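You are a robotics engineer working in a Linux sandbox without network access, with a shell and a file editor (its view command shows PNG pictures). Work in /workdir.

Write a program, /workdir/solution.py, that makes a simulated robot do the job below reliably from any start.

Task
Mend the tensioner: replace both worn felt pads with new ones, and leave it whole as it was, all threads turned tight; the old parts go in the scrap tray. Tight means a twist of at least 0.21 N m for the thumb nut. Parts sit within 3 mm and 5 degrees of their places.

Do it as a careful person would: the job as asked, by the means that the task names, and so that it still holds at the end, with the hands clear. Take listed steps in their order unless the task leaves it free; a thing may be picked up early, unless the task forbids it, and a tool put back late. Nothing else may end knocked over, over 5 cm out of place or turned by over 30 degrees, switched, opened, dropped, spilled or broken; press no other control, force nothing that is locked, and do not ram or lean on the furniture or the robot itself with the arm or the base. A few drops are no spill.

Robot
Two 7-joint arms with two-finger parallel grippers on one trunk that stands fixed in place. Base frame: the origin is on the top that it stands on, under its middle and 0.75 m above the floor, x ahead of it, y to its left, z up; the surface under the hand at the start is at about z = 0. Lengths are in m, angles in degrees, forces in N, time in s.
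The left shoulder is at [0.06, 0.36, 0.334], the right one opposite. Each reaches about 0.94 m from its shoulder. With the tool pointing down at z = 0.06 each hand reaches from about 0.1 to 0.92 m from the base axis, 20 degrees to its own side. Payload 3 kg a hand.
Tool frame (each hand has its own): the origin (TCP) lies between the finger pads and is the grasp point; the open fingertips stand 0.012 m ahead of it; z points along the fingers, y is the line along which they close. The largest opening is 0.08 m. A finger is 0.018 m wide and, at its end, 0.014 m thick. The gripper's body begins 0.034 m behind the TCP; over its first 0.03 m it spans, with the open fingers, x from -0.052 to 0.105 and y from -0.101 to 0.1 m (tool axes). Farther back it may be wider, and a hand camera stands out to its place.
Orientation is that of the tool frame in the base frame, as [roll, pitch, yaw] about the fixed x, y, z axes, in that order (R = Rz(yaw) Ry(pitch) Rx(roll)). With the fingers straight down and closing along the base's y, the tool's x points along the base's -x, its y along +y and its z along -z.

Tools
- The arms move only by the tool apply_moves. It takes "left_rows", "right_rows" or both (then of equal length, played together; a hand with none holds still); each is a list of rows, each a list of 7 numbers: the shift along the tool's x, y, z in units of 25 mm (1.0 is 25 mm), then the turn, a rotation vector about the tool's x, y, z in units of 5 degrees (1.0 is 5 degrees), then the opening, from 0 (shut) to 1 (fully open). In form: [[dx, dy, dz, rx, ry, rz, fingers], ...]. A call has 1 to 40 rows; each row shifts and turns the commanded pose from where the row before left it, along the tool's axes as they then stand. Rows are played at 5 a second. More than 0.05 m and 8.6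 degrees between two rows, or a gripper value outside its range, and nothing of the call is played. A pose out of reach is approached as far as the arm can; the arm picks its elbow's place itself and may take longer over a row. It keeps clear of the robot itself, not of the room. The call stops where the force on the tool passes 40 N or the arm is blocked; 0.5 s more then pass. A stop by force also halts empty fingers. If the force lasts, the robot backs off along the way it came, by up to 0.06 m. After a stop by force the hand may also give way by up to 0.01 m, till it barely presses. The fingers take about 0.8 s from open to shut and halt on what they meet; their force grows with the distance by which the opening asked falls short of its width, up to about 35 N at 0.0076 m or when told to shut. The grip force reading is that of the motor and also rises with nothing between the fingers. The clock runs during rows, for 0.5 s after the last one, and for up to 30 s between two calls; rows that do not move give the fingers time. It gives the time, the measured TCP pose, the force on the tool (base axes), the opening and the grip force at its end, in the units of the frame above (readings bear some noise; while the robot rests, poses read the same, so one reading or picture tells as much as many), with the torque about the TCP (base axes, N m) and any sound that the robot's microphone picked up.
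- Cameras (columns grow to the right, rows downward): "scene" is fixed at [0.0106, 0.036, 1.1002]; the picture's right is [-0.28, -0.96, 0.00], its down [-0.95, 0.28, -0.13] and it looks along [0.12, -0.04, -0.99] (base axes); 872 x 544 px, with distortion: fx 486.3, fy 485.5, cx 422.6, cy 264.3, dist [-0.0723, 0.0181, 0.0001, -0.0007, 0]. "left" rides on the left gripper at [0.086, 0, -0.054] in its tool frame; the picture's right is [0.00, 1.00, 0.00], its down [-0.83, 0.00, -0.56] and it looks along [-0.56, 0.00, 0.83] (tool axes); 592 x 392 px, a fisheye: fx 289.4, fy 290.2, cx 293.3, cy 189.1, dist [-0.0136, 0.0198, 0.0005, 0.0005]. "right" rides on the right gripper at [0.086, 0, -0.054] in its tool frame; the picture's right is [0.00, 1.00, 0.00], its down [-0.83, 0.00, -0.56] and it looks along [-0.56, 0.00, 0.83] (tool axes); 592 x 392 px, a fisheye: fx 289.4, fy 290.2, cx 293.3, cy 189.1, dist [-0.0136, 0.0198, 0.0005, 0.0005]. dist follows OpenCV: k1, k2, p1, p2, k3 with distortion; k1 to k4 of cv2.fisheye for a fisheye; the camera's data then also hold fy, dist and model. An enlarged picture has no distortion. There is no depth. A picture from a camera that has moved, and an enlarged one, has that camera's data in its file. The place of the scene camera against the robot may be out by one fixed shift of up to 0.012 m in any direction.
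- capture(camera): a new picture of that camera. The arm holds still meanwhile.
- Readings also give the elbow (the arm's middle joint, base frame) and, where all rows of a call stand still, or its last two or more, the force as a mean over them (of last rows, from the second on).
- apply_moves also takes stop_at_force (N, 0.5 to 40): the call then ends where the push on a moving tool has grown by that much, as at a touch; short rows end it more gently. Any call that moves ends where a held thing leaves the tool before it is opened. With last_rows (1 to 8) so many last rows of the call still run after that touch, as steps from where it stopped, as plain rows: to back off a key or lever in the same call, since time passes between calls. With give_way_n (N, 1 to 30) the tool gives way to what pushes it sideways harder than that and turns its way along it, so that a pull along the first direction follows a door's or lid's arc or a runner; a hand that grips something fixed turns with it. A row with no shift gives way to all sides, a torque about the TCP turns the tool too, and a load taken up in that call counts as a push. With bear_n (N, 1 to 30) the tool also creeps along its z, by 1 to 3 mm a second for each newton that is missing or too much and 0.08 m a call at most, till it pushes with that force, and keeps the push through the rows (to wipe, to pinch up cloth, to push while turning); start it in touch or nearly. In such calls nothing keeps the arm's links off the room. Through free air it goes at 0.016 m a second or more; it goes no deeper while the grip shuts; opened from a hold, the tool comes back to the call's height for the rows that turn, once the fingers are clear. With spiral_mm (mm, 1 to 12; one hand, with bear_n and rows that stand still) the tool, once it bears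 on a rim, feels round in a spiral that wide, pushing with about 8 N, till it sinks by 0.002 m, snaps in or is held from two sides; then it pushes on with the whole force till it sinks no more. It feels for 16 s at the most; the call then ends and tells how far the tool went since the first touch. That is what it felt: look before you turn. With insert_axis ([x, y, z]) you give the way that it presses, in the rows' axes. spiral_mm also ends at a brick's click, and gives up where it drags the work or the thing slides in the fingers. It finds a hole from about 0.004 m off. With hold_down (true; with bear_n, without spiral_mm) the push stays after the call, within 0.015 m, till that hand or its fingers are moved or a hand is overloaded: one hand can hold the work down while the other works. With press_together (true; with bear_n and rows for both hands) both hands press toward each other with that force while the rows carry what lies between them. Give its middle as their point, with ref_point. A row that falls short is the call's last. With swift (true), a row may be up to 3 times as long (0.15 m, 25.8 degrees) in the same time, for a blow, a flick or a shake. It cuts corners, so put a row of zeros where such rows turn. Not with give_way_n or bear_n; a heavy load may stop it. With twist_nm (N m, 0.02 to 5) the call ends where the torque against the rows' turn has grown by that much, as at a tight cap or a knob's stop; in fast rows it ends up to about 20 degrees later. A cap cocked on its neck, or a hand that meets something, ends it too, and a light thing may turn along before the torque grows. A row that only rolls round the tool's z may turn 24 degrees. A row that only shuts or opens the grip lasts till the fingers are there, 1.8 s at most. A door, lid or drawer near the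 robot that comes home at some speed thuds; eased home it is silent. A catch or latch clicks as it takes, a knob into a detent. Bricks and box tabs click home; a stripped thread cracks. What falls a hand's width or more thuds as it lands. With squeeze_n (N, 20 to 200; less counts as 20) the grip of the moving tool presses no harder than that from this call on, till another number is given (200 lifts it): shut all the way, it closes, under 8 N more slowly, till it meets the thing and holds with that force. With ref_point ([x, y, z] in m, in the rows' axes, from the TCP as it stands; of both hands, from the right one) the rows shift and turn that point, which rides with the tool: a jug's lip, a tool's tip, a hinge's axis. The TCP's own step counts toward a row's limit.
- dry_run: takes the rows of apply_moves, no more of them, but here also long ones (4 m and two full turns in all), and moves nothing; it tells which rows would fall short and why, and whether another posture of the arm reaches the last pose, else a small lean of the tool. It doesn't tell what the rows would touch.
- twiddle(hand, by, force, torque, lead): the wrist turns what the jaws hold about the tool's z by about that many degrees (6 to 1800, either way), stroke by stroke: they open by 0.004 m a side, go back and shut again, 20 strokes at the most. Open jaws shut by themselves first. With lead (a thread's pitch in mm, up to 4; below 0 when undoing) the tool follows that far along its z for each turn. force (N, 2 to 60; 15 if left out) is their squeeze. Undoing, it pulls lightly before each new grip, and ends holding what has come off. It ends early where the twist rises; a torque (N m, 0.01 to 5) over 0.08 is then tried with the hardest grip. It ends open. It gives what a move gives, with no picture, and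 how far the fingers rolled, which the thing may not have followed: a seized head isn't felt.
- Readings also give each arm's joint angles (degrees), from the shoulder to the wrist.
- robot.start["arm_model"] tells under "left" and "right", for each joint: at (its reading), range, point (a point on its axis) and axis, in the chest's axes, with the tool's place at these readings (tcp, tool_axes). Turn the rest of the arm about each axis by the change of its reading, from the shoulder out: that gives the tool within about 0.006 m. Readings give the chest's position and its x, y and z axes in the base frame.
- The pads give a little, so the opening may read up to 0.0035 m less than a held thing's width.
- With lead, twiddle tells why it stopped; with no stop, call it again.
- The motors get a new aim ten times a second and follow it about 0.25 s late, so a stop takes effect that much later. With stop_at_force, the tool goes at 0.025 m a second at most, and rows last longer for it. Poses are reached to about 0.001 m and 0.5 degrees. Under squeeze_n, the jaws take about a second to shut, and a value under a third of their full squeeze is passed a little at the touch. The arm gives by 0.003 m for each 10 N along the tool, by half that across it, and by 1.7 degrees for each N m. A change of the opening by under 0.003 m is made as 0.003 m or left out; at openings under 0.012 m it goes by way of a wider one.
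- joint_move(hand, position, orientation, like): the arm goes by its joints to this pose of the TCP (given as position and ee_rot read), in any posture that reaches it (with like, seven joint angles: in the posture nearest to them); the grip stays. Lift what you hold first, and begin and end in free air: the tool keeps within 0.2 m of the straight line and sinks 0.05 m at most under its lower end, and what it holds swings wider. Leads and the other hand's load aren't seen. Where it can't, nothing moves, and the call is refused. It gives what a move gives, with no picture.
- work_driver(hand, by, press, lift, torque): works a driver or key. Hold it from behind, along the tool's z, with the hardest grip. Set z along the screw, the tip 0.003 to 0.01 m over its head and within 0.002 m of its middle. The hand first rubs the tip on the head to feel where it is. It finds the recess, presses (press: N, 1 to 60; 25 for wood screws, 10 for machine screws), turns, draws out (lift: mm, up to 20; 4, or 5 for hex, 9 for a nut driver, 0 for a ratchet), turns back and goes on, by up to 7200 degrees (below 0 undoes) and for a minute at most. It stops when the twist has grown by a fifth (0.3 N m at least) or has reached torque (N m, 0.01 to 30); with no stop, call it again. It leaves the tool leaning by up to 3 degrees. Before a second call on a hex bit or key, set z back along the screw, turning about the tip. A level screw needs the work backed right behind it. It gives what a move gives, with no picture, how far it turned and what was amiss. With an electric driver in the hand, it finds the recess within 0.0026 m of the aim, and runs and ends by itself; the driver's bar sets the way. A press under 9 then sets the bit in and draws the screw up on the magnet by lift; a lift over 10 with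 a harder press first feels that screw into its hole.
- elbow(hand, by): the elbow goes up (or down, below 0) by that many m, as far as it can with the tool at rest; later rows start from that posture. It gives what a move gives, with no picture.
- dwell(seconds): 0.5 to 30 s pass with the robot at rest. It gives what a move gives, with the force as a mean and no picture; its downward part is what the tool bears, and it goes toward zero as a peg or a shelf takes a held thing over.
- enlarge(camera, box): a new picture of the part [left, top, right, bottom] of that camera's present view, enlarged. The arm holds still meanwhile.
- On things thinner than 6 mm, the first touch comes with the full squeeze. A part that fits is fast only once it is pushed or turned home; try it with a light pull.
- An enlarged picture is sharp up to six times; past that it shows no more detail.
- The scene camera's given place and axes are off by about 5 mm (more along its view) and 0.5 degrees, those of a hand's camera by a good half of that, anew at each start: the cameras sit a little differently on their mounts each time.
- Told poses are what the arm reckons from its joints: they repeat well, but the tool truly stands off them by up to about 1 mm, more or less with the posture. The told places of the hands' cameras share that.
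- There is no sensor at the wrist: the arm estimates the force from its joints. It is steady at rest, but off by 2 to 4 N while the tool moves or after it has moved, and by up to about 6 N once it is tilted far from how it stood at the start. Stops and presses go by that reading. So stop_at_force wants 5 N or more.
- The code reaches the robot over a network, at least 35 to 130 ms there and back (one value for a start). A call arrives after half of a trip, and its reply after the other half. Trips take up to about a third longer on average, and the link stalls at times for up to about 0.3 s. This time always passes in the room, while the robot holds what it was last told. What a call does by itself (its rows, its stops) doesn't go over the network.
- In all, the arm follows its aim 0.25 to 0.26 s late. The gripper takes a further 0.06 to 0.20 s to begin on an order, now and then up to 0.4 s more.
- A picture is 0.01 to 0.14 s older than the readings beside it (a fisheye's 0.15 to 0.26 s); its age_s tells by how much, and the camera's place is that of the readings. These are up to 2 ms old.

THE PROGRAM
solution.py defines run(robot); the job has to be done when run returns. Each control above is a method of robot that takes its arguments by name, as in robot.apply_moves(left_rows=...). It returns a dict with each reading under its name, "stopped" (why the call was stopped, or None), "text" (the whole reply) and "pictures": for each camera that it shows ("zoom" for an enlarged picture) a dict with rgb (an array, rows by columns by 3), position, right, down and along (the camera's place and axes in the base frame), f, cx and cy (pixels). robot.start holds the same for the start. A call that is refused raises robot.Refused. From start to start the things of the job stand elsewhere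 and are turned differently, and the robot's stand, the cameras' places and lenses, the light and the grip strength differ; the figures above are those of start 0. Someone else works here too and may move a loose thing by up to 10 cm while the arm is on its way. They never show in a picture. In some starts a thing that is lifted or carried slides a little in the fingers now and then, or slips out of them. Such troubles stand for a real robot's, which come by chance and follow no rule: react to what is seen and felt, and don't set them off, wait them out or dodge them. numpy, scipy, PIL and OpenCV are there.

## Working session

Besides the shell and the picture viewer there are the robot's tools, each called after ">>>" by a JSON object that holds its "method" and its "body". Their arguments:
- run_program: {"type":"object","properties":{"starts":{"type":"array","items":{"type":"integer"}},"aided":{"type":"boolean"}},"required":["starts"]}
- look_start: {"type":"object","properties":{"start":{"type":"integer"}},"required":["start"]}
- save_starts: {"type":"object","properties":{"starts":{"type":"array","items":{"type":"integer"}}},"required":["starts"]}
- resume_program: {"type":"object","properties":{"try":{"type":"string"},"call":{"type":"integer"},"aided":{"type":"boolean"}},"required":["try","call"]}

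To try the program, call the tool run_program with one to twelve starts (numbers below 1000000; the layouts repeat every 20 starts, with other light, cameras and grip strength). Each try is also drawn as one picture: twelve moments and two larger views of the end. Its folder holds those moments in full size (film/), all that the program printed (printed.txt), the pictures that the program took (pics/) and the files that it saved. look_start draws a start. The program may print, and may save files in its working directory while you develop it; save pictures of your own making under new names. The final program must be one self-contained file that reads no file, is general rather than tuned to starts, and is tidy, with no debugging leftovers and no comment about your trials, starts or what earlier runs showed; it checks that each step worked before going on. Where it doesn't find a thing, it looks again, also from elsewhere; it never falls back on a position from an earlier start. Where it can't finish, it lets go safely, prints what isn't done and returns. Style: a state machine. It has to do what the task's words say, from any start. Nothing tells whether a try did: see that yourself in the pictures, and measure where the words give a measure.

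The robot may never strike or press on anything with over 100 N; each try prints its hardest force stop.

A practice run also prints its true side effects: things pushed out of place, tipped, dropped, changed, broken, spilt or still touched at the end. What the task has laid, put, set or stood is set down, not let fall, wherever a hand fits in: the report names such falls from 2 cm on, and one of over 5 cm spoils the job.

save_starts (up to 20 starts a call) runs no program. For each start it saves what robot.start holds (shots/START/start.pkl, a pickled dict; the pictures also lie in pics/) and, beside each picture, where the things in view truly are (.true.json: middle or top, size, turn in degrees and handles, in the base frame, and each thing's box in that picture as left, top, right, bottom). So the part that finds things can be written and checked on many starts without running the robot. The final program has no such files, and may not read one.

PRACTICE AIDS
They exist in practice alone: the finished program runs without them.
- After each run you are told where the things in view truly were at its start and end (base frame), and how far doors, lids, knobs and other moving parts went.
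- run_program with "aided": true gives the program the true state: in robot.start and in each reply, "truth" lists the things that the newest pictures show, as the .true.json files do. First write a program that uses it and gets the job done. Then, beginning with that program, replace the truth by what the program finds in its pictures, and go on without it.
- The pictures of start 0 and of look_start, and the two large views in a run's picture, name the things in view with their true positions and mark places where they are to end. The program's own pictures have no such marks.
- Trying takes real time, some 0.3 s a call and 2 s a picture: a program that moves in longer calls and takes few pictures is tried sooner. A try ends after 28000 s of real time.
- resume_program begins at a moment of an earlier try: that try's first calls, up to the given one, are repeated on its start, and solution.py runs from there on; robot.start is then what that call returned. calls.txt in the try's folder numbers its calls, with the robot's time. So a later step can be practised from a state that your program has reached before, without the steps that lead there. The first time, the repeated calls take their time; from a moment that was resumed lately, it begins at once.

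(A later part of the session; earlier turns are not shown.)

```bash
cd /workdir; cat dev/src/20_vision.py dev/src/25_find.py
```

```text
# ---------------------------------------------------------------------------------------------
# Seeing: pictures, outlines, and fitting the one to the other
# ---------------------------------------------------------------------------------------------

# For each colour of part, the mix of red, green and blue in which it stands out, the mat being grey.
TONES = {'yellow': (0.5, 0.25, -0.75), 'grey': (1.0, -0.5, -0.5), 'red': (0.6, -0.3, -0.3)}


class View:
    """A picture of the hand's fisheye camera.

    mount is the error of the camera's told pose; the colours are scaled so that the mat is grey.
    """

    def __init__(self, picture, mount, mat_colour):
        self.rgb = cv2.GaussianBlur(picture['rgb'].astype(np.float32), (0, 0), 0.7)
        self.rgb /= np.float32(mat_colour)
        self.told = Frame(np.array(picture['position'], float),
                          np.array([picture['right'], picture['down'], picture['along']], float).T)
        self.focal = np.array([picture['f'], picture['fy']])
        self.centre = np.array([picture['cx'], picture['cy']])
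        self.dist = picture['dist']
        self.camera = self.told.nudged(mount)

    def project(self, points, camera=None):
        local = (camera or self.camera).inverse().apply(points)
        off_axis = np.maximum(np.hypot(local[..., 0], local[..., 1]), 1e-9)
        angle = np.arctan2(off_axis, local[..., 2])
        bent = angle * np.polyval([*self.dist[3::-1], 1.0], angle ** 2)
        return self.centre + self.focal * local[..., :2] * (bent / off_axis)[..., None]

    def shows(self, pixels):
        rows, columns = self.rgb.shape[:2]
        inside = ((pixels >= 3) & (pixels < [columns - 3, rows - 3])).all(-1)
        return inside & (np.linalg.norm(pixels - self.centre, axis=-1) < 0.5 * columns)

    def colours(self, pixels):
        grid = pixels.reshape(-1, pixels.shape[-2], 2).astype(np.float32)
        values = cv2.remap(self.rgb, grid, None, cv2.INTER_LINEAR, borderMode=cv2.BORDER_REPLICATE)
        return values.reshape(*pixels.shape[:-1], 3)


def segment(a, b):
    length = np.linalg.norm(b - a)
    along = np.linspace(0.002, length - 0.002, max(2, int(length / 0.003)))[:, None]
    tangent = (b - a) / length
    return a + along * tangent, np.tile(tangent, (len(along), 1))


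def arc(x, z, radius, start, end, count):
    angles = np.radians(start + (end - start) * (np.arange(count) + 0.5) / count)
    cos, sin = np.cos(angles), np.sin(angles)
    return (np.stack([x + radius * cos, radius * sin, np.full(count, z)], 1),
            np.sign(end - start) * np.stack([-sin, cos, np.zeros(count)], 1))


def outline(kind, eye):
    """Points and tangents of a part's silhouette and holes as seen from eye, in the part's frame.

    The part lies to the left of each tangent.
    """
    if kind is NUT:
        edges = [arc(0, -0.0003, 0.015, 0, 360, 36), arc(0, 0, 0.0042, 360, 0, 12)]
    else:
        half = np.array([kind.length / 2, kind.width / 2, 0.0])
        corners = [half * signs for signs in ([1, 1, 0], [-1, 1, 0], [-1, -1, 0], [1, -1, 0])]
        edges = []
        for a, b in zip(corners, corners[1:] + corners[:1]):
            middle = (a + b) / 2
            side_shows = (eye - middle) @ middle > 0 and kind is not PLATE
            drop = kind.height * UP * side_shows
            edges.append(segment(a - drop, b - drop))
        if kind is not TRAY:
            edges += [arc(x, 0, HOLE_RADIUS, 360, 0, 14) for x in (-STUD_OFFSET, STUD_OFFSET)]
    return np.vstack([e[0] for e in edges]), np.vstack([e[1] for e in edges])


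def hidden(points, eye, uprights):
    """Which points lie behind one of the upright cylinders (x, y, radius, top) as seen from eye."""
    behind = np.zeros(len(points), bool)
    for x, y, radius, top in uprights:
        reach = np.clip((top - points[:, 2]) / (eye[2] - points[:, 2]), 0, 1)
        ray = (eye - points)[:, :2] * reach[:, None]
        to_axis = np.array([x, y]) - points[:, :2]
        share = np.clip((to_axis * ray).sum(1) / ((ray ** 2).sum(1) + 1e-12), 0, 1)
        behind |= np.linalg.norm(to_axis - share[:, None] * ray, axis=1) < radius
    return behind


class Edges:
    """How strong an edge a picture has across each point of a part's outline, near a pose."""
    STEP = 0.5
    FAINT = 0.012

    def __init__(self, view, kind, pose, reach, uprights=()):
        eye = view.camera.p
        points, tangents = outline(kind, pose.inverse().apply(eye))
        pixels = view.project(pose.apply(points))
        keep = view.shows(pixels) & ~hidden(pose.apply(points), eye, uprights)
        self.in_view = view.shows(pixels).mean()
        self.view, self.points, self.pixels = view, points[keep], pixels[keep]
        along = view.project(pose.apply(self.points + 1e-4 * tangents[keep])) - self.pixels
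        along /= np.linalg.norm(along, axis=1, keepdims=True) + 1e-12
        self.normals = along[:, ::-1] * [-1, 1]
        self.offsets = np.arange(-reach, reach + 0.01, self.STEP)
        self.strength = np.zeros((len(self.points), len(self.offsets)))
        if len(self.points):
            across = np.arange(-reach - 1, reach + 1.01, self.STEP)
            lines = self.pixels[:, None] + across[:, None] * self.normals[:, None]
            profile = np.mean([view.colours(lines + k * along[:, None]) for k in (-1, 0, 1)], axis=0)
            tone = profile @ TONES[kind.colour]
            fall = np.maximum(0, tone[:, :-4] - tone[:, 4:]) / 2
            self.strength = fall / (profile[..., 1].mean(1, keepdims=True) + 30)

    def shifts(self, pose, mount=None):
        """How far each point moves across its edge when the pose and the mount change to these."""
        camera = None if mount is None else self.view.told.nudged(mount)
        return ((self.view.project(pose.apply(self.points), camera) - self.pixels) * self.normals).sum(1)

    def peaks(self):
        """For each point the offset of the likeliest edge, and the trust in it."""
        s = self.strength
        inner = s[:, 1:-1]
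        worth = (inner >= s[:, :-2]) * (inner > s[:, 2:]) * inner / (inner + 3 * self.FAINT)
        worth = worth * np.exp(-0.5 * (self.offsets[1:-1] / (0.6 * self.offsets[-1])) ** 2)
        rows, best = np.arange(len(s)), worth.argmax(1) + 1
        before, at, after = s[rows, best - 1], s[rows, best], s[rows, best + 1]
        fraction = np.clip((before - after) / np.minimum(2 * (before - 2 * at + after), -1e-9), -0.5, 0.5)
        trust = (worth.max(1) > 0) * at ** 2 / (at ** 2 + (2 * self.FAINT) ** 2)
        return self.offsets[best] + fraction * self.STEP, trust


def slopes(function, size):
    """Jacobian at zero of a function of a small step."""
    base = function(np.zeros(size))
    return np.stack([(function(step) - base) / 1e-5 for step in np.eye(size) * 1e-5], 1)


def vote(view, kind, pose, spans, uprights=()):
    """Of a grid of poses within spans (three shifts, three turns), the one best on the edges."""
    spans = np.array([*spans[:3], *np.radians(spans[3:])])
    edges = Edges(view, kind, pose, 1, uprights)
    if len(edges.points) < 10:
        return pose
    gain = slopes(lambda step: edges.shifts(pose.nudged(step)), 6)
    sweep = np.abs(gain).max(0) * spans
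    edges = Edges(view, kind, pose, min(40, np.ceil(sweep.sum()) + 2), uprights)
    counts = np.minimum(np.ceil(sweep / 1.2), 9).astype(int)
    grid = np.stack(np.meshgrid(*[np.linspace(-s, s, 2 * n + 1) for s, n in zip(spans, counts)]), -1)
    grid = grid.reshape(-1, 6)
    columns = np.rint((grid @ gain.T - edges.offsets[0]) / edges.STEP).astype(int)
    worth = edges.strength / (edges.strength + 3 * edges.FAINT)
    scores = worth[np.arange(len(gain)), np.clip(columns, 0, len(edges.offsets) - 1)].mean(1)
    return pose.nudged(grid[scores.argmax()])


def robust_step(gain, offsets, trust, scatter, so_far):
    """Least-squares step that brings edge points onto their edges, deaf to stray ones.

    scatter holds how far each unknown is expected to stray, so_far how far it has strayed.
    """
    step, prior = np.zeros(len(scatter)), np.diag(1 / np.maximum(scatter, 1e-9) ** 2)
    for tolerance in (3.0, 1.5, 0.8, 0.6, 0.6):
        weights = trust / (1 + ((offsets - gain @ step) / tolerance) ** 2) ** 2
        step = np.linalg.solve((gain.T * weights) @ gain + prior, (gain.T * weights) @ offsets - prior @ so_far)
    return step


def support(view, kind, pose, uprights=()):
    """The share of a part's outline that lies on an edge of the picture."""
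    edges = Edges(view, kind, pose, 2.5, uprights)
    if len(edges.points) < 10 or edges.in_view < 0.6:
        return 0.0
    offsets, trust = edges.peaks()
    tolerance = max(1.0, 0.0005 * view.focal[0] / np.linalg.norm(view.camera.p - pose.p))
    return float(np.mean((np.abs(offsets) < tolerance) * np.minimum(1, trust / 0.3)))


def fit(view, kind, pose, scatter, uprights=()):
    """Refine a pose that is right to a few pixels; scatter (shifts, turns) is how unsure it is."""
    scatter = np.array([*scatter[:3], *np.radians(scatter[3:])])
    so_far = np.zeros(6)
    for reach in (4, 3, 2.5):
        edges = Edges(view, kind, pose, reach, uprights)
        if len(edges.points) < 10:
            break
        gain = slopes(lambda step: edges.shifts(pose.nudged(step)), 6)
        step = robust_step(gain, *edges.peaks(), scatter, so_far)
        pose, so_far = pose.nudged(step), so_far + step
    return pose


def calibrate(views, pose, uprights):
    """The camera's mount and the guard's pose, from pictures of the guard taken from all round."""
    mount, so_far = np.zeros(6), np.zeros(12)
    scatter = np.array([0.01, 0.01, 0.0002, 0, 0, 0.05, 0.003, 0.003, 0.003, 0.006, 0.006, 0.006])
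    seen = []
    for view in views:
        view.camera = view.told
        rough = vote(view, GUARD, pose, (0.009, 0.009, 0, 0, 0, 3), uprights(pose))
        rough = vote(view, GUARD, rough, (0.002, 0.002, 0.008, 0, 0, 0), uprights(rough))
        seen.append(fit(view, GUARD, rough, (0.003, 0.003, 0.003, 0.5, 0.5, 1), uprights(rough)))
    for _ in range(4):
        edges = [Edges(view, GUARD, at, 2.5, uprights(at)) for view, at in zip(views, seen)]

        def shifts(step):
            return np.concatenate([e.shifts(pose.nudged(step[:6]), mount + step[6:]) for e in edges])

        offsets, trust = (np.concatenate(column) for column in zip(*[e.peaks() for e in edges]))
        offsets = offsets - shifts(np.zeros(12))
        gain = slopes(shifts, 12)
        guess = np.linalg.solve((gain.T * trust) @ gain + np.diag(1 / np.maximum(scatter, 1e-9) ** 2),
                                (gain.T * trust) @ offsets - so_far / np.maximum(scatter, 1e-9) ** 2)
        step = guess + robust_step(gain, offsets - gain @ guess, trust, scatter, so_far + guess)
        pose, mount, so_far = pose.nudged(step[:6]), mount + step[6:], so_far + step
        for view in views:
            view.camera = view.told.nudged(mount)
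        seen = [pose] * len(views)
    return mount, pose

def ground_grid(z, cell):
    """The points of a level grid over the bench, x along the first axis."""
    xs, ys = np.arange(BENCH[0], BENCH[1], cell), np.arange(BENCH[2], BENCH[3], cell)
    return lattice(xs, ys, [z]).reshape(len(xs), len(ys), 3)


def plan_pixels(view, grid):
    """The pixels of a grid's points, and which of them the picture shows well."""
    pixels, ray = view.project(grid), view.camera.p - grid
    return pixels, view.shows(pixels) & (ray[..., 2] > 0.3 * np.linalg.norm(ray, axis=-1))


def tints(colours):
    """Red and blue, each over green."""
    return (colours[..., 0] + 4) / (colours[..., 1] + 4), (colours[..., 2] + 4) / (colours[..., 1] + 4)


def plan_view(view, grid):
    """The picture laid onto a grid: its tints, and where it tells them."""
    pixels, told = plan_pixels(view, grid)
    return *tints(view.colours(pixels)), told


def has_colour(colour, red, blue):
    if colour == 'yellow':
        return (red > 1.12) & (blue < 0.68)
    if colour == 'red':
        return (red > 2.1) & (blue > 0.72)
    if colour == 'grey':
        return (red > 1.2) & (red < 2.1) & (blue > 0.72) & (blue < 1.2)
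    return (np.abs(np.log(red)) < 0.16) & (np.abs(np.log(blue)) < 0.11)


def mat_colour(view):
    """The commonest tint of the bench in front of the robot."""
    grid = ground_grid(0.0, 0.005)
    red, blue, told = plan_view(view, grid)
    told &= (np.abs(grid[..., 0] - 0.25) < 0.17) & (np.abs(grid[..., 1]) < 0.3)
    return np.array([np.median(red[told]), 1.0, np.median(blue[told])])


def bare_mat(view):
    """The pixels that show the mat; small patches of its colour are something else."""
    alike = cv2.erode(np.uint8(has_colour('mat', *tints(view.rgb))), np.ones((3, 3)))
    _, labels, sizes, _ = cv2.connectedComponentsWithStats(alike, connectivity=4)
    return cv2.dilate(np.uint8((labels > 0) & (sizes[labels, cv2.CC_STAT_AREA] > 6000)), np.ones((3, 3)))


def stencil(kind, yaw, cell):
    """A filter that answers 1 to a patch of this part's shape with nothing like it round it."""
    half = int((np.hypot(kind.length, kind.width) / 2 + 0.014) / cell)
    x, y = np.meshgrid(*[np.arange(-half, half + 1) * cell] * 2, indexing='ij')
    cos, sin, _ = direction(yaw)
    if kind is NUT:
        outside = np.hypot(x, y) - kind.width / 2
    else:
        along, across = np.abs(x * cos + y * sin), np.abs(y * cos - x * sin)
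        outside = np.maximum(along - kind.length / 2, across - kind.width / 2)
    inner, ring = outside < 0, (outside > 0.005) & (outside < 0.012)
    return (inner / inner.sum() - ring / ring.sum()).astype(np.float32)


def patches(view, kind, top):
    """Rough poses of the patches in a picture that have a part's colour and size, best first."""
    cell = 0.004 if kind is TRAY else 0.002
    grid = ground_grid(top - kind.height / 3, cell)
    red, blue, told = plan_view(view, grid)
    alike = (has_colour(kind.colour, red, blue) & told).astype(np.float32)
    best, best_yaw = np.zeros(alike.shape, np.float32), np.zeros(alike.shape, np.float32)
    for yaw in [-90] if kind is NUT else np.arange(-180, 0, 7.5):
        answer = cv2.filter2D(alike, -1, stencil(kind, yaw, cell), borderType=cv2.BORDER_CONSTANT)
        best_yaw[answer > best] = yaw
        best = np.maximum(best, answer)
    found = []
    while len(found) < 8 and best.max() > 0.45:
        at = np.unravel_index(best.argmax(), best.shape)
        found.append(Frame.level(*grid[at][:2], top, float(best_yaw[at])))
        local = np.abs(found[-1].inverse().apply(grid))
        best[(local[..., 0] < 0.85 * kind.length) & (local[..., 1] < 0.85 * kind.width)] = 0
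    return found


def top_colours(view, kind, pose):
    """The colours along a part's top, between its holes."""
    points = lattice(np.linspace(-0.22, 0.22, 21) * kind.length, np.linspace(-0.3, 0.3, 7) * kind.width, [0])
    return np.median(view.colours(view.project(pose.apply(points))).reshape(21, 7, 3), axis=1) + 4


def is_grooved(colours):
    """Whether the dark groove that the wire has worn runs across the middle."""
    green = colours[:, 1]
    return green[6:15].min() < 0.8 * min(np.median(green[:6]), np.median(green[15:]))


def looks_like(view, kind, pose):
    colours = top_colours(view, kind, pose)
    red, _, blue = np.median(colours / colours[:, 1:2], axis=0)
    if kind.colour == 'grey' and is_grooved(colours) != kind.grooved:
        return False
    return bool(has_colour(kind.colour, red, blue))


def snap_level(view, kind, guess, span, uprights=()):
    """The level pose near a guess in which a part's outline lies best on the picture's edges."""
    spin = 0 if kind is NUT else 1
    pose = vote(view, kind, guess, (span, span, 0, 0, 0, 6 * spin), uprights)
    pose = vote(view, kind, pose, (0.002, 0.002, 0, 0, 0, 2 * spin), uprights)
    return fit(view, kind, pose, (0.003, 0.003, 0, 0, 0, 3 * spin), uprights)


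def is_there(view, kind, pose, uprights=(), least=0.7):
    return support(view, kind, pose, uprights) > least and looks_like(view, kind, pose)


def find_guard(view):
    """The pose of the guard on its studs, or None if the picture shows nothing like it."""
    guesses = patches(view, GUARD, GUARD_TOP)
    poses = [snap_level(view, GUARD, guess, 0.012, studs_with_nuts(guess)) for guess in guesses]
    return max((pose for pose in poses if is_there(view, GUARD, pose, studs_with_nuts(pose), 0.55)),
               key=lambda pose: support(view, GUARD, pose, studs_with_nuts(pose)), default=None)


def find_tray(view, last):
    """The pose of the tray, which may be where it was last seen and may be partly hidden; or None."""
    guesses = [guess @ Frame.level(0, 0, 0, yaw) for guess in patches(view, TRAY, TRAY.height)[:2] for yaw in (0, 90)]
    poses = [snap_level(view, TRAY, guess, 0.012) for guess in guesses + [last] if guess]
    pose = max(poses, key=lambda pose: support(view, TRAY, pose), default=None)
    return pose.facing(last.yaw if last else -90) if pose and support(view, TRAY, pose) > 0.5 else None


def studs(site):
    return [site.apply([x, 0, 0]) for x in (STUD_OFFSET, -STUD_OFFSET)]


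def bare_studs(site):
    return [(x, y, 0.0058, STUD_TOP) for x, y, _ in studs(site)]


def studs_with_nuts(site):
    return [(x, y, 0.0165, NUT_TOP) for x, y, _ in studs(site)]
```

```bash
cd /workdir; cat dev/src/27_locate.py; cat dev/dbg.py; cat dev/jg.sh; ls dev
```

```text
# ---------------------------------------------------------------------------------------------
# Seeing a part that has fallen, however it lies
# ---------------------------------------------------------------------------------------------

def wire_frame(kind):
    """Points and tangents along all of a part's edges, and the normals of the two faces at each."""
    edges = []
    if kind is NUT:
        circles = [(0, -0.0004, 0.015, 1, 20), (0, 0.0004 + NUT.boss - NUT.height, 0.015, -1, 20), (0, 0, 0.0042, 1, 8),
                   (0, -NUT.height, 0.008, -1, 12), (0, -NUT.height, 0.0046, -1, 8)]
    else:
        circles = [(x, z, HOLE_RADIUS, face, 6)
                   for x in (-STUD_OFFSET, STUD_OFFSET) for z, face in ((0, 1), (-kind.height, -1))]
        half, axes = np.array([kind.length, kind.width, kind.height]) / 2, np.eye(3)
        for (axis, count), one, other in product(((0, 9), (1, 4), (2, 1)), (-1, 1), (-1, 1)):
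            one, other = one * axes[axis - 1], other * axes[axis - 2]
            edges += [((along * axes[axis] + one + other - UP) * half, axes[axis], one, other)
                      for along in np.linspace(-1, 1, 2 * count + 1)[1::2]]
    for x, z, radius, face, count in circles:
        edges += [(point, tangent, face * UP, np.cross(tangent, UP) if radius > 0.01 else face * UP)
                  for point, tangent in zip(*arc(x, z, radius, 0, 360, count))]
    return np.float32(edges).transpose(1, 0, 2)


def flesh(kind):
    """Points spread through a part's body."""
    if kind is NUT:
        return np.vstack([arc(0, z, 0.011, 0, 360, 6)[0] for z in (-0.002, -0.009)])
    half = np.array([kind.length / 2 - 0.004, kind.width / 2 - 0.004, 0.0])
    return lattice(np.linspace(-1, 1, 6), (-1, 1), [0]) * half + kind.middle


def edge_maps(view):
    """For each of eight directions, how clear an edge runs that way through each pixel."""
    red, green, blue = np.log(view.rgb + 12).transpose(2, 0, 1)
    shades = np.stack([green, 1.5 * (red - green), blue - green], -1)
    du, dv = (cv2.Sobel(shades, -1, *order) / 8 for order in ((1, 0), (0, 1)))
    doubled = ((du + 1j * dv) ** 2).sum(-1)
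    size, across = np.sqrt(np.abs(doubled)), np.angle(doubled) / 2
    v, u = np.indices(size.shape, np.float32)
    beside = [cv2.remap(size, u + side * np.cos(across), v + side * np.sin(across), cv2.INTER_LINEAR)
              for side in (-1, 1)]
    worth = (size >= np.maximum(*beside)) * size ** 2 / (size ** 2 + 0.03 ** 2)
    return np.stack([worth * np.sin(across - k * np.pi / 8) ** 8 for k in range(8)], -1).astype(np.float32)


class Search:
    """Finds the pose of a part near a spot from several pictures, by breeding ever better guesses."""
    CELL, RADIUS, TOP = 0.003, 0.15, 0.12

    def __init__(self, views, kind, spot, room):
        self.views, self.kind, self.room, self.random = views, kind, room, np.random.default_rng(0)
        self.edges = [edge_maps(view) for view in views]
        xs, ys = (np.arange(middle - self.RADIUS, middle + self.RADIUS, self.CELL) for middle in spot[:2])
        self.cells = lattice(xs, ys, np.arange(self.CELL / 2, self.TOP, self.CELL)).reshape(len(xs), len(ys), -1, 3)
        votes = np.zeros(self.cells.shape[:3])
        for view in views:
            red, blue, told = plan_view(view, self.cells)
            votes += told * (1.0 * has_colour(kind.colour, red, blue) - 1.5 * has_colour('mat', red, blue))
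        votes[room.is_solid(self.cells)] = 0
        self.filled = np.pad(np.clip(votes / max(2, len(views) - 1), 0, 1), 1)

    def colour_score(self, places, turns):
        points = flesh(self.kind) @ turns.transpose(0, 2, 1) + places[:, None]
        index = np.rint((points - self.cells[0, 0, 0]) / self.CELL).astype(int) + 1
        return self.filled[tuple(np.clip(index, 0, np.array(self.filled.shape) - 1).transpose(2, 0, 1))].mean(1)

    def footing_score(self, places, turns, slack):
        """Less than 1 for guesses that float, and much less for those that sink into what is under them."""
        gaps = self.room.gaps_under(skin(self.kind) @ turns.transpose(0, 2, 1) + places[:, None]).min(1)
        return np.exp(-(np.minimum(0, gaps + slack) / 0.003) ** 2) * np.where(gaps > 0.001 + slack, 0.85, 1)

    def edge_score(self, places, turns, maps):
        """How well the edges that show of each guess lie on those of the better pictures."""
        points, tangents, one, other = wire_frame(self.kind)[:, None] @ np.float32(turns).transpose(0, 2, 1)
        points, scores = points + np.float32(places)[:, None], []
        for view, edges in zip(self.views, maps):
            sight = np.float32(view.camera.p) - points
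            sight /= np.linalg.norm(sight, axis=-1, keepdims=True)
            seen = np.maximum((sight * one).sum(-1), (sight * other).sum(-1)) > 0.15
            pixels = view.project(points)
            along = view.project(points + 0.001 * tangents) - pixels
            way = np.rint(np.arctan2(along[..., 1], along[..., 0]) * 8 / np.pi).astype(int) % 8
            inside = view.shows(pixels)
            u, v = (np.rint(pixels).astype(int) * inside[..., None]).transpose(2, 0, 1)
            scores.append((edges[v, u, way] * inside * seen).sum(1) / (seen.sum(1) + 1))
        return np.sort(scores, axis=0)[-3:].mean(0)

    def first_guesses(self, count):
        """Poses round the cells that have the part's colour: level, upside down, or anyhow."""
        weights = self.filled[1:-1, 1:-1, 1:-1].ravel() ** 4 + 1e-12
        middles = self.cells.reshape(-1, 3)[self.random.choice(len(weights), count, p=weights / weights.sum())]
        angles = self.random.uniform(-180, 180, (count, 3))
        angles[:, :2] *= [1, 0.3] * self.random.choice([0, 0.2, 1], (count, 1))
        angles[:, 0] += self.random.choice([0, 180], count)
        turns = turn('xyz', angles)
        return middles + self.random.normal(0, self.CELL / 2, (count, 3)) - turns @ self.kind.middle, turns

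    def run(self):
        """The best pose, and how sure it is. Guesses that lie face up, on edge and face down breed apart."""
        places, turns = self.first_guesses(300_000)
        best = np.argsort(-self.colour_score(places, turns) + self.random.uniform(0, 0.2, len(places)))[:15_000]
        places, turns, middle = places[best], turns[best], self.kind.middle
        for blur, parents in ((4, 200), (3, 100), (2.5, 50), (2, 30), (1.5, 15), (1.2, 8), (1, 4), (1, 2)):
            maps = [np.minimum(1, cv2.GaussianBlur(edges, (0, 0), blur) * 2.5 * blur) for edges in self.edges]
            scores = self.edge_score(places, turns, maps) * (0.5 + 0.5 * self.colour_score(places, turns))
            scores *= self.footing_score(places, turns, 0.0008 * blur)
            order = np.argsort(-scores)
            pose, sureness = Frame(places[order[0]], turns[order[0]]), float(scores[order[0]])
            faces = np.digitize(turns[order, 2, 2], (-0.7, 0.7))
            order = np.resize(np.concatenate([order[faces == face][:parents] for face in range(3)]), 3600)
            noise = self.random.normal(0, 1, (len(order), 6)) * self.random.uniform(0, 0.0007 * blur, (len(order), 1))
            noise[:3 * parents] = 0
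            middles = places[order] + turns[order] @ middle + noise[:, :3]
            swing = 2 * noise[:, 3:] / [self.kind.width, self.kind.length, self.kind.length]
            turns = turns[order] @ Rotation.from_rotvec(swing).as_matrix()
            places = middles - turns @ middle
        return pose, sureness


def at_rest(kind, pose):
    """The part in a pose that was found, made level and laid on the mat if it nearly is."""
    part = Part(kind, pose)
    if kind is not NUT and part.tilt > 90:      # bars are alike on both faces
        part = Part(kind, pose @ Frame(2 * kind.middle, turn('x', 180)))
    slope = wrap(0, part.tilt, 180)
    if abs(part.tilt - slope) > (12 if kind is NUT else 3.5):
        return part
    part = Part.lying(kind, part.middle, -90 if kind is NUT else part.bearing, slope)
    return Part(kind, part.pose.at_height(kind.height)) if abs(part.pose.p[2] - kind.height) < 0.003 else part




# ======================= development only =======================
import os as _os, time as _time, pickle as _pickle, traceback as _tb
_LOG = open('log.txt', 'w')
def _log(*a): print(*a, file=_LOG, flush=True)
def _f(fr): return '(%s|%s)' % (' '.join('%.1f' % v for v in fr.p * 1000), ' '.join('%.1f' % v for v in Rotation.from_matrix(fr.R).as_euler('xyz', degrees=True)))
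class _Proxy:
    def __init__(s, r): s.r = r; s.start = r.start; s.Refused = r.Refused; s.n = 0; s.t = 0; s.dry = 0; s.truth = None; s.pic = 0
    def __getattr__(s, name):
        def call(**kw):
            s.n += 1
            out = getattr(s.r, name)(**kw)
            if name == 'dry_run':
                s.dry += 1; m = out.get('right hand would fall short')
                if m: _log('   dry', s.n, m[m.index('('):][:90])
            elif name == 'capture':
                s.truth = out.get('truth'); s.pic = s.n
                if s.truth: _log('   truth', s.n, ' '.join('%s%s/%s/%s' % (t['name'].split()[0][:4], [round(v * 1000) for v in t.get('centre', t.get('top'))], t['yaw'], t.get('tilt', 0)) for t in s.truth if t['name'] not in ('leaflet', 'stock carton')).replace(', ', ','))
            else:
                s.t = out['t']
                extra = [l for l in out['text'].split('\n') if not l.startswith(('left', 'right', 'chest', 't:', 'head', 'stopped', 'stops so'))]
                _log('   %d t%.1f' % (s.n, s.t), {k: (len(v) if k.endswith('rows') else v) for k, v in kw.items() if k in ('right_rows', 'stop_at_force', 'bear_n', 'twist_nm')}, [round(v * 1000, 1) for v in out['right_position']], out['right_ee_rot'], 'F', out['right_contact_force'], 'Mz', out['right_moment'][2], 'op', out['right_opening'], out['right_finger_force'], (out['stopped'] or '')[30:90], extra or '')
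            return out
        return call
_P = None
_look = Job.look
def look(self):
    v = _look(self); v.n = _P.pic; v.tool = self.arm.frame
    return v
Job.look = look
_support = support
_SEEN = []
def support(view, kind, pose, uprights=()):
    s = _support(view, kind, pose, uprights)
    c = top_colours(view, kind, pose); r, _, b = np.median(c / c[:, 1:2], axis=0); g = c[:, 1]
    _log('  see', view.n, kind.name, _f(pose), 'sup %.2f r%.2f b%.2f g%.0f groove%.2f' % (s, r, b, np.median(g), g[6:15].min() / min(np.median(g[:6]), np.median(g[15:]))))
    _SEEN.append(dict(n=view.n, kind=kind.name, w=kind.width, p=pose.p, R=pose.R, up=list(uprights), s=s, state=_P.state, tool=(view.tool.p, view.tool.R), truth=_P.truth if view.n == _P.pic else None))
    return s
_check = Job.measure_hold
def measure_hold(self):
    r = _check(self); _log('  hold', r, self.held.name, _f(plain_hold(self.held).inverse() @ self.hold)); return r
Job.measure_hold = measure_hold
_srun = Search.run
def _search_run(self):
    pose, sure = _srun(self); part = Part(self.kind, pose)
    _log('  SEARCH', self.kind.name, [v.n for v in self.views], 'sure %.2f' % sure, (pose.apply([0, 0, -self.kind.height / 2]) * 1000).round().tolist(), 'tilt %.0f bearing %.0f' % (part.tilt, part.bearing))
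    _SEARCHES.append(dict(ns=[v.n for v in self.views], kind=self.kind.name, p=pose.p, R=pose.R, sure=sure, spot=self.cells[len(self.cells) // 2, len(self.cells) // 2, 0], boxes=[(b.pose.p, b.pose.R, b.length, b.width) for b in _ROOM[0].boxes], heights=_ROOM[0].heights.astype(np.float16), truth=_P.truth))
    return pose, sure
Search.run = _search_run
_SEARCHES, _ROOM = [], [None]
_sinit = Search.__init__
def _search_init(self, views, kind, spot, room):
    _ROOM[0] = room; _sinit(self, views, kind, spot, room)
Search.__init__ = _search_init
_take = Job.take
def take(self, part, grasp):
    _log('  take', part.kind.name, 'tilt %.0f' % part.tilt, grasp); return _take(self, part, grasp)
Job.take = take
def print(*a, _p=print, **k):
    if k.get('file') or not str(a[0]).startswith('Trouble'): _p(*a, **k)
def _wrap_state(name):
    f = getattr(Job, name)
    def g(self):
        _P.state = name; c0 = _time.process_time()
        _log('STATE', name, 'call', _P.n, 't%.0f' % _P.t, 'held', self.held and self.held.name, [k.name.split()[0] for k in self.stack], self.nuts, self.half_turns, 'loose', [(p.kind.name, (p.pose.p[:2] * 1000).round().tolist()) for p in self.loose], 'dry', _P.dry, 'cpu%.0f' % c0)
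        if name == 'decide':
            _pickle.dump({k: v for k, v in self.__dict__.items() if k in ('mount', 'mat')} | dict(searches=_SEARCHES, seen=_SEEN, heights=self.bench.heights), open('state.pkl', 'wb'))
        try: return f(self)
        except (Trouble, self.robot.Refused) as e:
            _log('TROUBLE', name, _P.n, str(e)[:200]); raise
    g.__name__ = name
    setattr(Job, name, g)
for _n in STATES: _wrap_state(_n)
def run(robot):
    global _P
    _P = _Proxy(robot); _P.state = ''
    job = _P.job = Job(_P)
    try: job.run()
    except Exception:
        _log(_tb.format_exc()); print(_tb.format_exc()[-400:])
    _pickle.dump(dict(mount=job.mount, mat=job.mat, searches=_SEARCHES, seen=_SEEN, heights=job.bench.heights), open('state.pkl', 'wb'))
    _log('END t%.0f calls %d dry %d' % (_P.t, _P.n, _P.dry))
#!/bin/bash
# jg.sh "{'thumb nut':6}" seed stop
/workdir/dev/build.sh; echo "DROPS, SEED, STOP = $1, ${2:-0}, ${3:-True}" >> /workdir/solution.py; cat /workdir/dev/juggle.py >> /workdir/solution.py
base.py
build.sh
cal014.pkl
dbg.py
dr.sh
e1.py
e10.py
e2.py
e3.py
e4.py
e5.py
e6.py
e7.py
e8.py
e9.py
fk.py
jg.sh
juggle.py
log.sh
mont.py
ov.py
pads.py
sm.sh
src
src_v1
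src_v2
st.sh
stats.py
sub.py
sv.py
t1.py
t_cal.py
t_carve.py
t_find.py
t_mask.py
t_plan.py
t_search.py
t_steep.py
t_tray.py
```

```bash
cd /workdir/dev; cat t_steep.py; cat fk.py | head -60; cat juggle.py; cat pads.py; cat sv.py; cat t_search.py
```

```text
exec(open('/workdir/dev/ov.py').read().split("if __name__")[0]); exec(open('/workdir/dev/src/50_job.py').read())
d='/workdir/runs/027_start420'; S=load(d)
class R:
    start={f'{s}_{k}':v for s in('left','right') for k,v in dict(position=[.3,0,.3],ee_rot=[180,0,-90],opening=.03).items()}
j=Job(R); j.bench.heights=S['heights']; j.site=Frame.level(.287,.08,.064,-90); j.tray=Frame.level(.307,-.21,.028,-90); j.nuts=[OFF,TO_UNDO]
j.loose=[Part(NEW_PAD,Frame.level(.059,.227,.01,-160)),Part(NEW_PAD,Frame.level(.285,.264,.01,-146))]
part=Part.lying(NUT,np.array([.13,.107,.0105]),-90,180); g=Grasp(0,0,-25,300,-.002,.016); j.held=NUT; j.hold=g.hold(part); here=j.arm.stance=replace(hover_over(g.stance(part)),opening=0)
room=j.room(whole=True); slope,_=righted(NUT,Part(NUT,here.frame@j.hold).slope(here.heading)-here.pitch); print(here,slope)
from collections import Counter; C=Counter(); ok=[]
for pose in parking_places(NUT,[here.heading,*range(-270,90,45)],j.site,room,j.loose):
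    s=j.stance_on(Part.lying(NUT,pose.p,pose.yaw,slope).pose,0.)
    why='reach' if not may_reach(s) else 'wrist' if not room.has(s.wrist+ROUND_WRIST) else 'takes' if not j.fits(room,s) else 'hover' if not j.fits(room,hover_over(s)) else 'ok'
    C[why]+=1
    if why=='ok': ok.append(s)
    if why!='reach' and C[why]<3: print(why,s.p.round(3),s.angles.round(),s.wrist.round(3))
print(C)
import numpy as np
from scipy.spatial.transform import Rotation as Ro
M={'at': [-3.89, -7.38, -1.02, 136.13, -0.18, 51.26, -4.82], 'point': [[0.06, 0.36, 0.0], [0.06, 0.36, 0.0], [0.0195, 0.3572, 0.3134], [0.101, 0.3643, 0.324], [0.4509, 0.3939, 0.148], [0.4509, 0.3939, 0.148], [0.5385, 0.4012, 0.041]], 'axis': [[0.0, 0.0, -1.0], [-0.0678, 0.9977, 0.0], [0.1282, 0.0087, -0.9917], [-0.0855, 0.9963, -0.0023], [-0.7772, -0.0652, 0.6259], [-0.0836, 0.9965, 0.0001], [0.0002, -0.0001, 1.0]], 'tcp': [0.5385, 0.4012, -0.059], 'tool_axes': [[-1.0, 0.0004, 0.0002], [0.0004, 1.0, 0.0001], [-0.0002, 0.0001, -1.0]]}
def fk(q):
    R=np.eye(3);t=np.zeros(3);pts=[]
    for a,p,ax,qq in zip(M['at'],M['point'],M['axis'],q):
        pts.append(R@p+t+[0,0,.334])
        r=Ro.from_rotvec(np.array(ax)*np.radians(qq-a)).as_matrix(); t=t+R@(np.array(p)-r@p); R=R@r
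    return R@M['tcp']+t+[0,0,.334], Ro.from_matrix(R@np.array(M['tool_axes']).T).as_euler('xyz',degrees=True),pts
if __name__=='__main__':
    for q in ([60,-8,-60,70,0,115,0],[60,-8,-60,35,0,140,0],[60,-12,-60,30,0,145,0],[60,-8,-60,40,0,135,0]):
        p,e,pts=fk(q); print(q,p.round(3),e.round(1),pts[3].round(2),pts[5].round(2))

# test mode: drop parts on purpose near the tensioner and let the program recover them
PATIENCE, MOST_STEPS = 22, 220
_decide = Job.decide
_DROPS = dict(DROPS)
def decide(self):
    if not hasattr(self, 'rng'): self.rng = np.random.default_rng(int(abs(self.robot.start['right_position'][0]) * 1e4) + SEED)
    todo = [k for k in (NUT, GUARD, PLATE, WORN_PAD, NEW_PAD) if _DROPS.get(k.name)]
    if self.held in todo and self.holds_squarely() and not getattr(self, 'falling', False):
        _DROPS[self.held.name] -= 1; kind = self.held
        far = self.rng.uniform(0.004, 0.062); side = self.rng.choice([-1, 1]) * 0.032 * (kind is NUT) + self.rng.normal(0, 0.008)
        p = self.site.at_height(TRAVEL).p + [-far, side, 0]
        self.rise(); self.go(Stance(p, -90 + self.rng.normal(0, 8), opening=self.arm.stance.opening))
        _log('DROP', kind.name, _P.n, 'far %.0f side %.0f' % (far * 1000, side * 1000)); self.falling = True
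        op = self.arm.stance.opening; self.arm.fingers(kind.width + 0.02); self.arm.fingers(op)
        raise Trouble('test drop')
    if self.held is None and self.astray is None and all(p.lies_on_mat for p in self.loose):
        self.falling = False
        if not todo and STOP: return None
        for part in self.loose:
            if part.kind in todo and part.kind is not NEW_PAD or part.kind is NEW_PAD and todo == [NEW_PAD]:
                self.force_kind = part.kind; return self.fetch
    self.force_kind = None
    return _decide(self)
decide.__name__ = 'decide'
Job.decide = decide
_wanted = Job.wanted.fget
Job.wanted = property(lambda self: getattr(self, 'force_kind', None) or _wanted(self))

# ---- test: fetch and park both new pads only
def _decide(self):
    self.n_done = getattr(self, 'n_done', [])
    if self.held is not None:
        self.n_done.append(1); return self.set_aside
    parked = getattr(self, 'parked', [])
    if len(parked) < len(self.n_done):
        parked.append(self.loose.pop(0)); self.taken.append(box_of(parked[-1])); self.scrap.append(self.tray.inverse() @ parked[-1].pose); self.parked = parked
    if len(parked) == 2:
        print('both parked'); return None
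    return self.fetch
Job.decide = _decide
Job.wanted = NEW_PAD
PATIENCE = 6
_take = Job.take
def take(self, part, grasp):
    _log('GRASP', _f(part.pose), grasp); _take(self, part, grasp)
Job.take = take
# sv.py out cell run:idx ...  overlays of searches (rerun with the present code if idx ends in r)
import sys,time; exec(open('/workdir/dev/ov.py').read().split("if __name__")[0])
def wdraw(v,kind,pose,s=5,pad=10):
    pts,tan,a,b=wire_frame(kind)[:4]; P=pose.apply(pts); sight=v.camera.p-P; sight/=np.linalg.norm(sight,axis=1,keepdims=True)
    seen=np.maximum((sight*(a@pose.R.T)).sum(1),(sight*(b@pose.R.T)).sum(1))>.15; px=v.project(P[seen])
    im=cv2.resize(v.raw[:,:,::-1],None,fx=s,fy=s,interpolation=cv2.INTER_CUBIC).copy()
    for p in px: cv2.circle(im,tuple(((p+.5)*s-.5).round().astype(int).tolist()),1 if kind is NUT else 3,(255,0,0),-1)
    m=(px.min(0)+px.max(0))/2; h=np.ptp(px,axis=0).max()/2+pad; a=np.maximum((m-h)*s,0).astype(int); b=np.maximum(((m+h)*s).astype(int),a+5)
    o=im[a[1]:b[1],a[0]:b[0]]; return o if o.size else np.zeros((9,9,3),np.uint8)
def setup(d,S,s):
    room=Room(Bench(),[Box(Frame(p,R),l,w) for p,R,l,w in s['boxes']]); room.heights=s['heights'].astype(np.float32)
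    return [view(d,n,S) for n in s['ns']],KINDS[s['kind']],room
if __name__=='__main__':
    ims=[]
    for a in sys.argv[3:]:
        r,i=a.split(':'); d='/workdir/runs/'+r; S=load(d); s=S['searches'][int(i.rstrip('r'))]; vs,kind,room=setup(d,S,s); pose,sure=Frame(s['p'],s['R']),s['sure']
        if i.endswith('r'): pose,sure=Search(vs,kind,s['spot'],room).run()
        o=[(wdraw(v,kind,pose),f'{r[-3:]} {n} {sure:.2f}') for v,n in zip(vs,s['ns'])]; ims+=o+[(np.zeros((9,9,3),np.uint8),'')]*(5-len(o))
    sheet(ims,sys.argv[1],5,int(sys.argv[2]))
import sys,time; exec(open('/workdir/dev/sv.py').read().split("if __name__=='__main__'")[0].replace("if __name__","if  __name__") if 0 else open('/workdir/dev/sv.py').read().rsplit("if __name__",1)[0])
import glob
KEY={'thumb nut':'thumb','wire guard':'wire','pressure plate':'pressure','new pad':'felt','worn pad':'worn'}
for r in sys.argv[1:]:
    r,*lim=r.split(':'); d='/workdir/runs/'+r; S=load(d); last=None
    for i,s in enumerate(S['searches'][:int(lim[0]) if lim else 99]):
        if last is not None and np.linalg.norm(last-s['p'])<0.004: continue
        last=s['p']; vs,kind,room=setup(d,S,s); t=time.time(); pose,sure=Search(vs,kind,s['spot'],room).run(); part=Part(kind,pose); rest=at_rest(kind,pose)
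        c=pose.apply([0,0,-kind.height/2]); tr=[t for t in s['truth'] or [] if t['name'].startswith(KEY[kind.name])]
        tr=min(tr,key=lambda t:np.linalg.norm(np.array(t.get('centre',t.get('top')))-c)) if tr else None
        print(r[-3:],i,kind.name[:5],'old %.2f t%.0f'%(s['sure'],Part(kind,Frame(s['p'],s['R'])).tilt),'new %.2f'%sure,(c*1000).round().astype(int),'t%.0f->%.0f'%(part.tilt,rest.tilt),'| true',tr and ((np.array(tr.get('centre',tr.get('top')))*1000).round().astype(int).tolist(),tr.get('tilt',0)),'%.0fs'%(time.time()-t))
```

View /tmp/a.png

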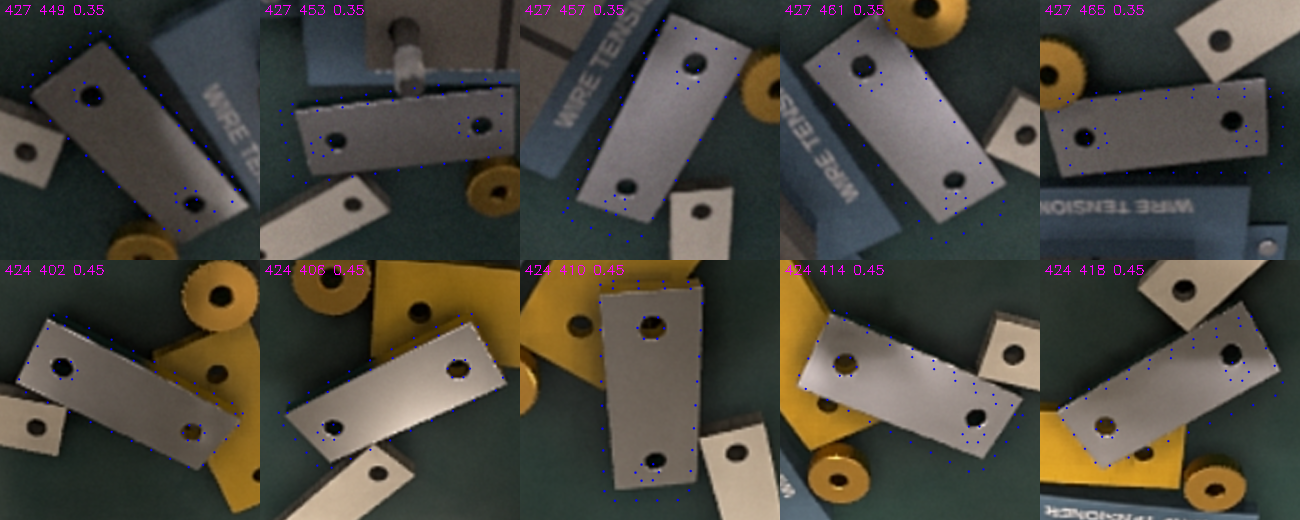

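```bash
cd /workdir; cat dev/sm.sh; dev/sm.sh 026 6 | cut -c1-170; cat dev/sub.py
```

```text
#!/bin/bash
# sm.sh run  : one line a start + troubles
for d in /workdir/runs/$1_*; do echo "== $(basename $d) $(tail -1 $d/log.txt | cut -c1-80) | $(tail -1 $d/printed.txt | cut -c1-100)"; grep TROUBLE $d/log.txt | sed 's/stopped in row [0-9]* (right hand): //; s/; the commanded.*//; s/TROUBLE //' | cut -c1-90 | head -${2:-6}; done
== 026_start400 END t1190 calls 2387 dry 1727 | Not finished. On the studs: new pad; thumb nuts: off and off; worn pads in the tray: 2 of 2.
set_aside 145 the held thing left the tool
search 169 the pressure plate is not near where it was
discard 260 what is sought is nowhere in sight
discard 342 what is sought is nowhere in sight
shove 500 the hand cannot get at the new pad
shove 576 the hand cannot get at the new pad
== 026_start401 END t1657 calls 1179 dry 120 | Not finished. On the studs: new pad, new pad, pressure plate, wire guard; thumb nuts: off and off; w
== 026_start402 END t802 calls 504 dry 28 | The tensioner is mended.
== 026_start403 END t915 calls 559 dry 40 | The tensioner is mended.
== 026_start404 END t921 calls 581 dry 35 | The tensioner is mended.
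survey 7 the force on the tool passed its limit at 40 N (the readings are from after the s
survey 12 the force on the tool passed its limit at 46 N (the readings are from after the 
survey 17 the force on the tool passed its limit at 40 N (the readings are from after the 
survey 22 the force on the tool passed its limit at 40 N (the readings are from after the 
survey 27 the force on the tool passed its limit at 40 N (the readings are from after the 
survey 32 the force on the tool passed its limit at 40 N (the readings are from after the 
== 026_start405 END t851 calls 509 dry 28 | The tensioner is mended.
== 026_start406 END t859 calls 565 dry 65 | The tensioner is mended.
== 026_start407 END t1539 calls 4683 dry 4110 | Not finished. On the studs: nothing; thumb nuts: off and off; worn pads in the tray: 1 of 2.
discard 224 the arm fell short
search 232 there is no room to look
shove 1119 there is no room to look
shove 1127 there is no room to look
shove 1135 there is no room to look
shove 1868 there is no room to look
def sub(f,a,b,n=1):
    f='/workdir/dev/src/'+f; s=open(f).read(); assert s.count(a)>=1,(f,a); assert n!=1 or s.count(a)==1,(f,a,s.count(a)); open(f,'w').write(s.replace(a,b))
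def cut(f,a,b,new):
    f='/workdir/dev/src/'+f; s=open(f).read(); i=s.index(a); j=s.index(b,i) if b else len(s); open(f,'w').write(s[:i]+new+s[j:])
A,B,P_,J,F,V,K='30_arm.py','40_bench.py','45_plan.py','50_job.py','25_find.py','20_vision.py','10_parts.py'
```

```bash
cd /workdir; for s in 420 421 424 427; do echo == $s; grep -B1 "TROUBLE.*\(force on\|blocked\|fell short\)" runs/027_start$s/log.txt | grep -v "^--" | cut -c1-190 | head -8; done; python dev/t_steep.py
```

```text
== 420
== 421
   225 t404.4 {'right_rows': 13, 'stop_at_force': 6.0} [435.4, -304.6, 14.1] [-179.9, 12.4, -89.8] F [-0.6, -1.0, 0.2] Mz -0.25 op 0.043 43.2 : the force on the tool passed its limit at 40 N
TROUBLE set_aside 225 stopped in row 13 (right hand): the force on the tool passed its limit at 40 N (the readings are from after the stop); the commanded pose is now the measured one
   1190 t1601.9 {'right_rows': 16, 'stop_at_force': 6.0} [224.5, 2.5, 20.3] [-179.8, 0.0, 155.4] F [-1.2, -0.6, 0.8] Mz -0.05 op 0.0 0.1 : the force on the tool passed its limit at 40 N (the
TROUBLE drag 1190 stopped in row 16 (right hand): the force on the tool passed its limit at 40 N (the readings are from after the stop); the commanded pose is now the measured one
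   1237 t1658.8 {'right_rows': 16, 'stop_at_force': 6.0} [225.5, 5.2, 20.5] [179.9, -0.1, 155.6] F [-1.2, -1.2, 0.2] Mz 0.03 op 0.0 0.0 : the force on the tool passed its limit at 40 N (the 
TROUBLE drag 1237 stopped in row 15 (right hand): the force on the tool passed its limit at 40 N (the readings are from after the stop); the commanded pose is now the measured one
   1801 t2366.6 {'right_rows': 16, 'stop_at_force': 6.0} [218.8, 11.0, 20.5] [-180.0, -0.1, 156.8] F [-1.3, -4.2, -0.3] Mz -0.15 op 0.0 0.0 : the force on the tool passed its limit at 40 N (
TROUBLE drag 1801 stopped in row 16 (right hand): the force on the tool passed its limit at 40 N (the readings are from after the stop); the commanded pose is now the measured one
== 424
   339 t529.7 {'right_rows': 13, 'stop_at_force': 6.0} [389.6, -268.4, 13.9] [-179.9, -11.7, -89.9] F [0.5, -1.4, -0.5] Mz 0.0 op 0.036 37.9 : the force on the tool passed its limit at 40 N 
TROUBLE set_aside 339 stopped in row 13 (right hand): the force on the tool passed its limit at 40 N (the readings are from after the stop); the commanded pose is now the measured one
== 427
   731 t1022.2 {'right_rows': 16, 'stop_at_force': 6.0} [200.1, 93.5, 33.5] [180.0, -0.1, 178.3] F [-2.0, -0.6, -1.2] Mz 0.13 op 0.0004 0.0 : the force on the tool passed its limit at 40 N (
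TROUBLE drag 731 stopped in row 16 (right hand): the force on the tool passed its limit at 40 N (the readings are from after the stop); the commanded pose is now the measured one
   2990 t3821.7 {'right_rows': 5, 'stop_at_force': 15} [184.1, 123.0, 36.7] [179.7, 0.5, 177.8] F [-1.1, -0.9, 0.3] Mz 0.17 op 0.0 34.4  the arm was blocked (hand on something outside); the 
TROUBLE drag 2990 stopped in row 1 (right hand): the arm was blocked (hand on something outside); the commanded pose is now the measured one
Stance(p=array([0.15557109, 0.12176347, 0.12      ]), heading=np.float64(30.00000000000003), pitch=-25, roll=0.0, opening=0) -95.0
wrist [ 0.233 -0.037  0.016] [-135.   60.   -0.] [0.36 0.09 0.12]
wrist [ 0.248 -0.052  0.016] [-135.   60.   -0.] [0.375 0.075 0.12 ]
takes [0.158 0.158 0.016] [-135.   60.   -0.] [0.285 0.285 0.12 ]
takes [0.158 0.173 0.016] [-135.   60.   -0.] [0.285 0.3   0.12 ]
Counter({'reach': 1126, 'wrist': 336, 'takes': 5})
```

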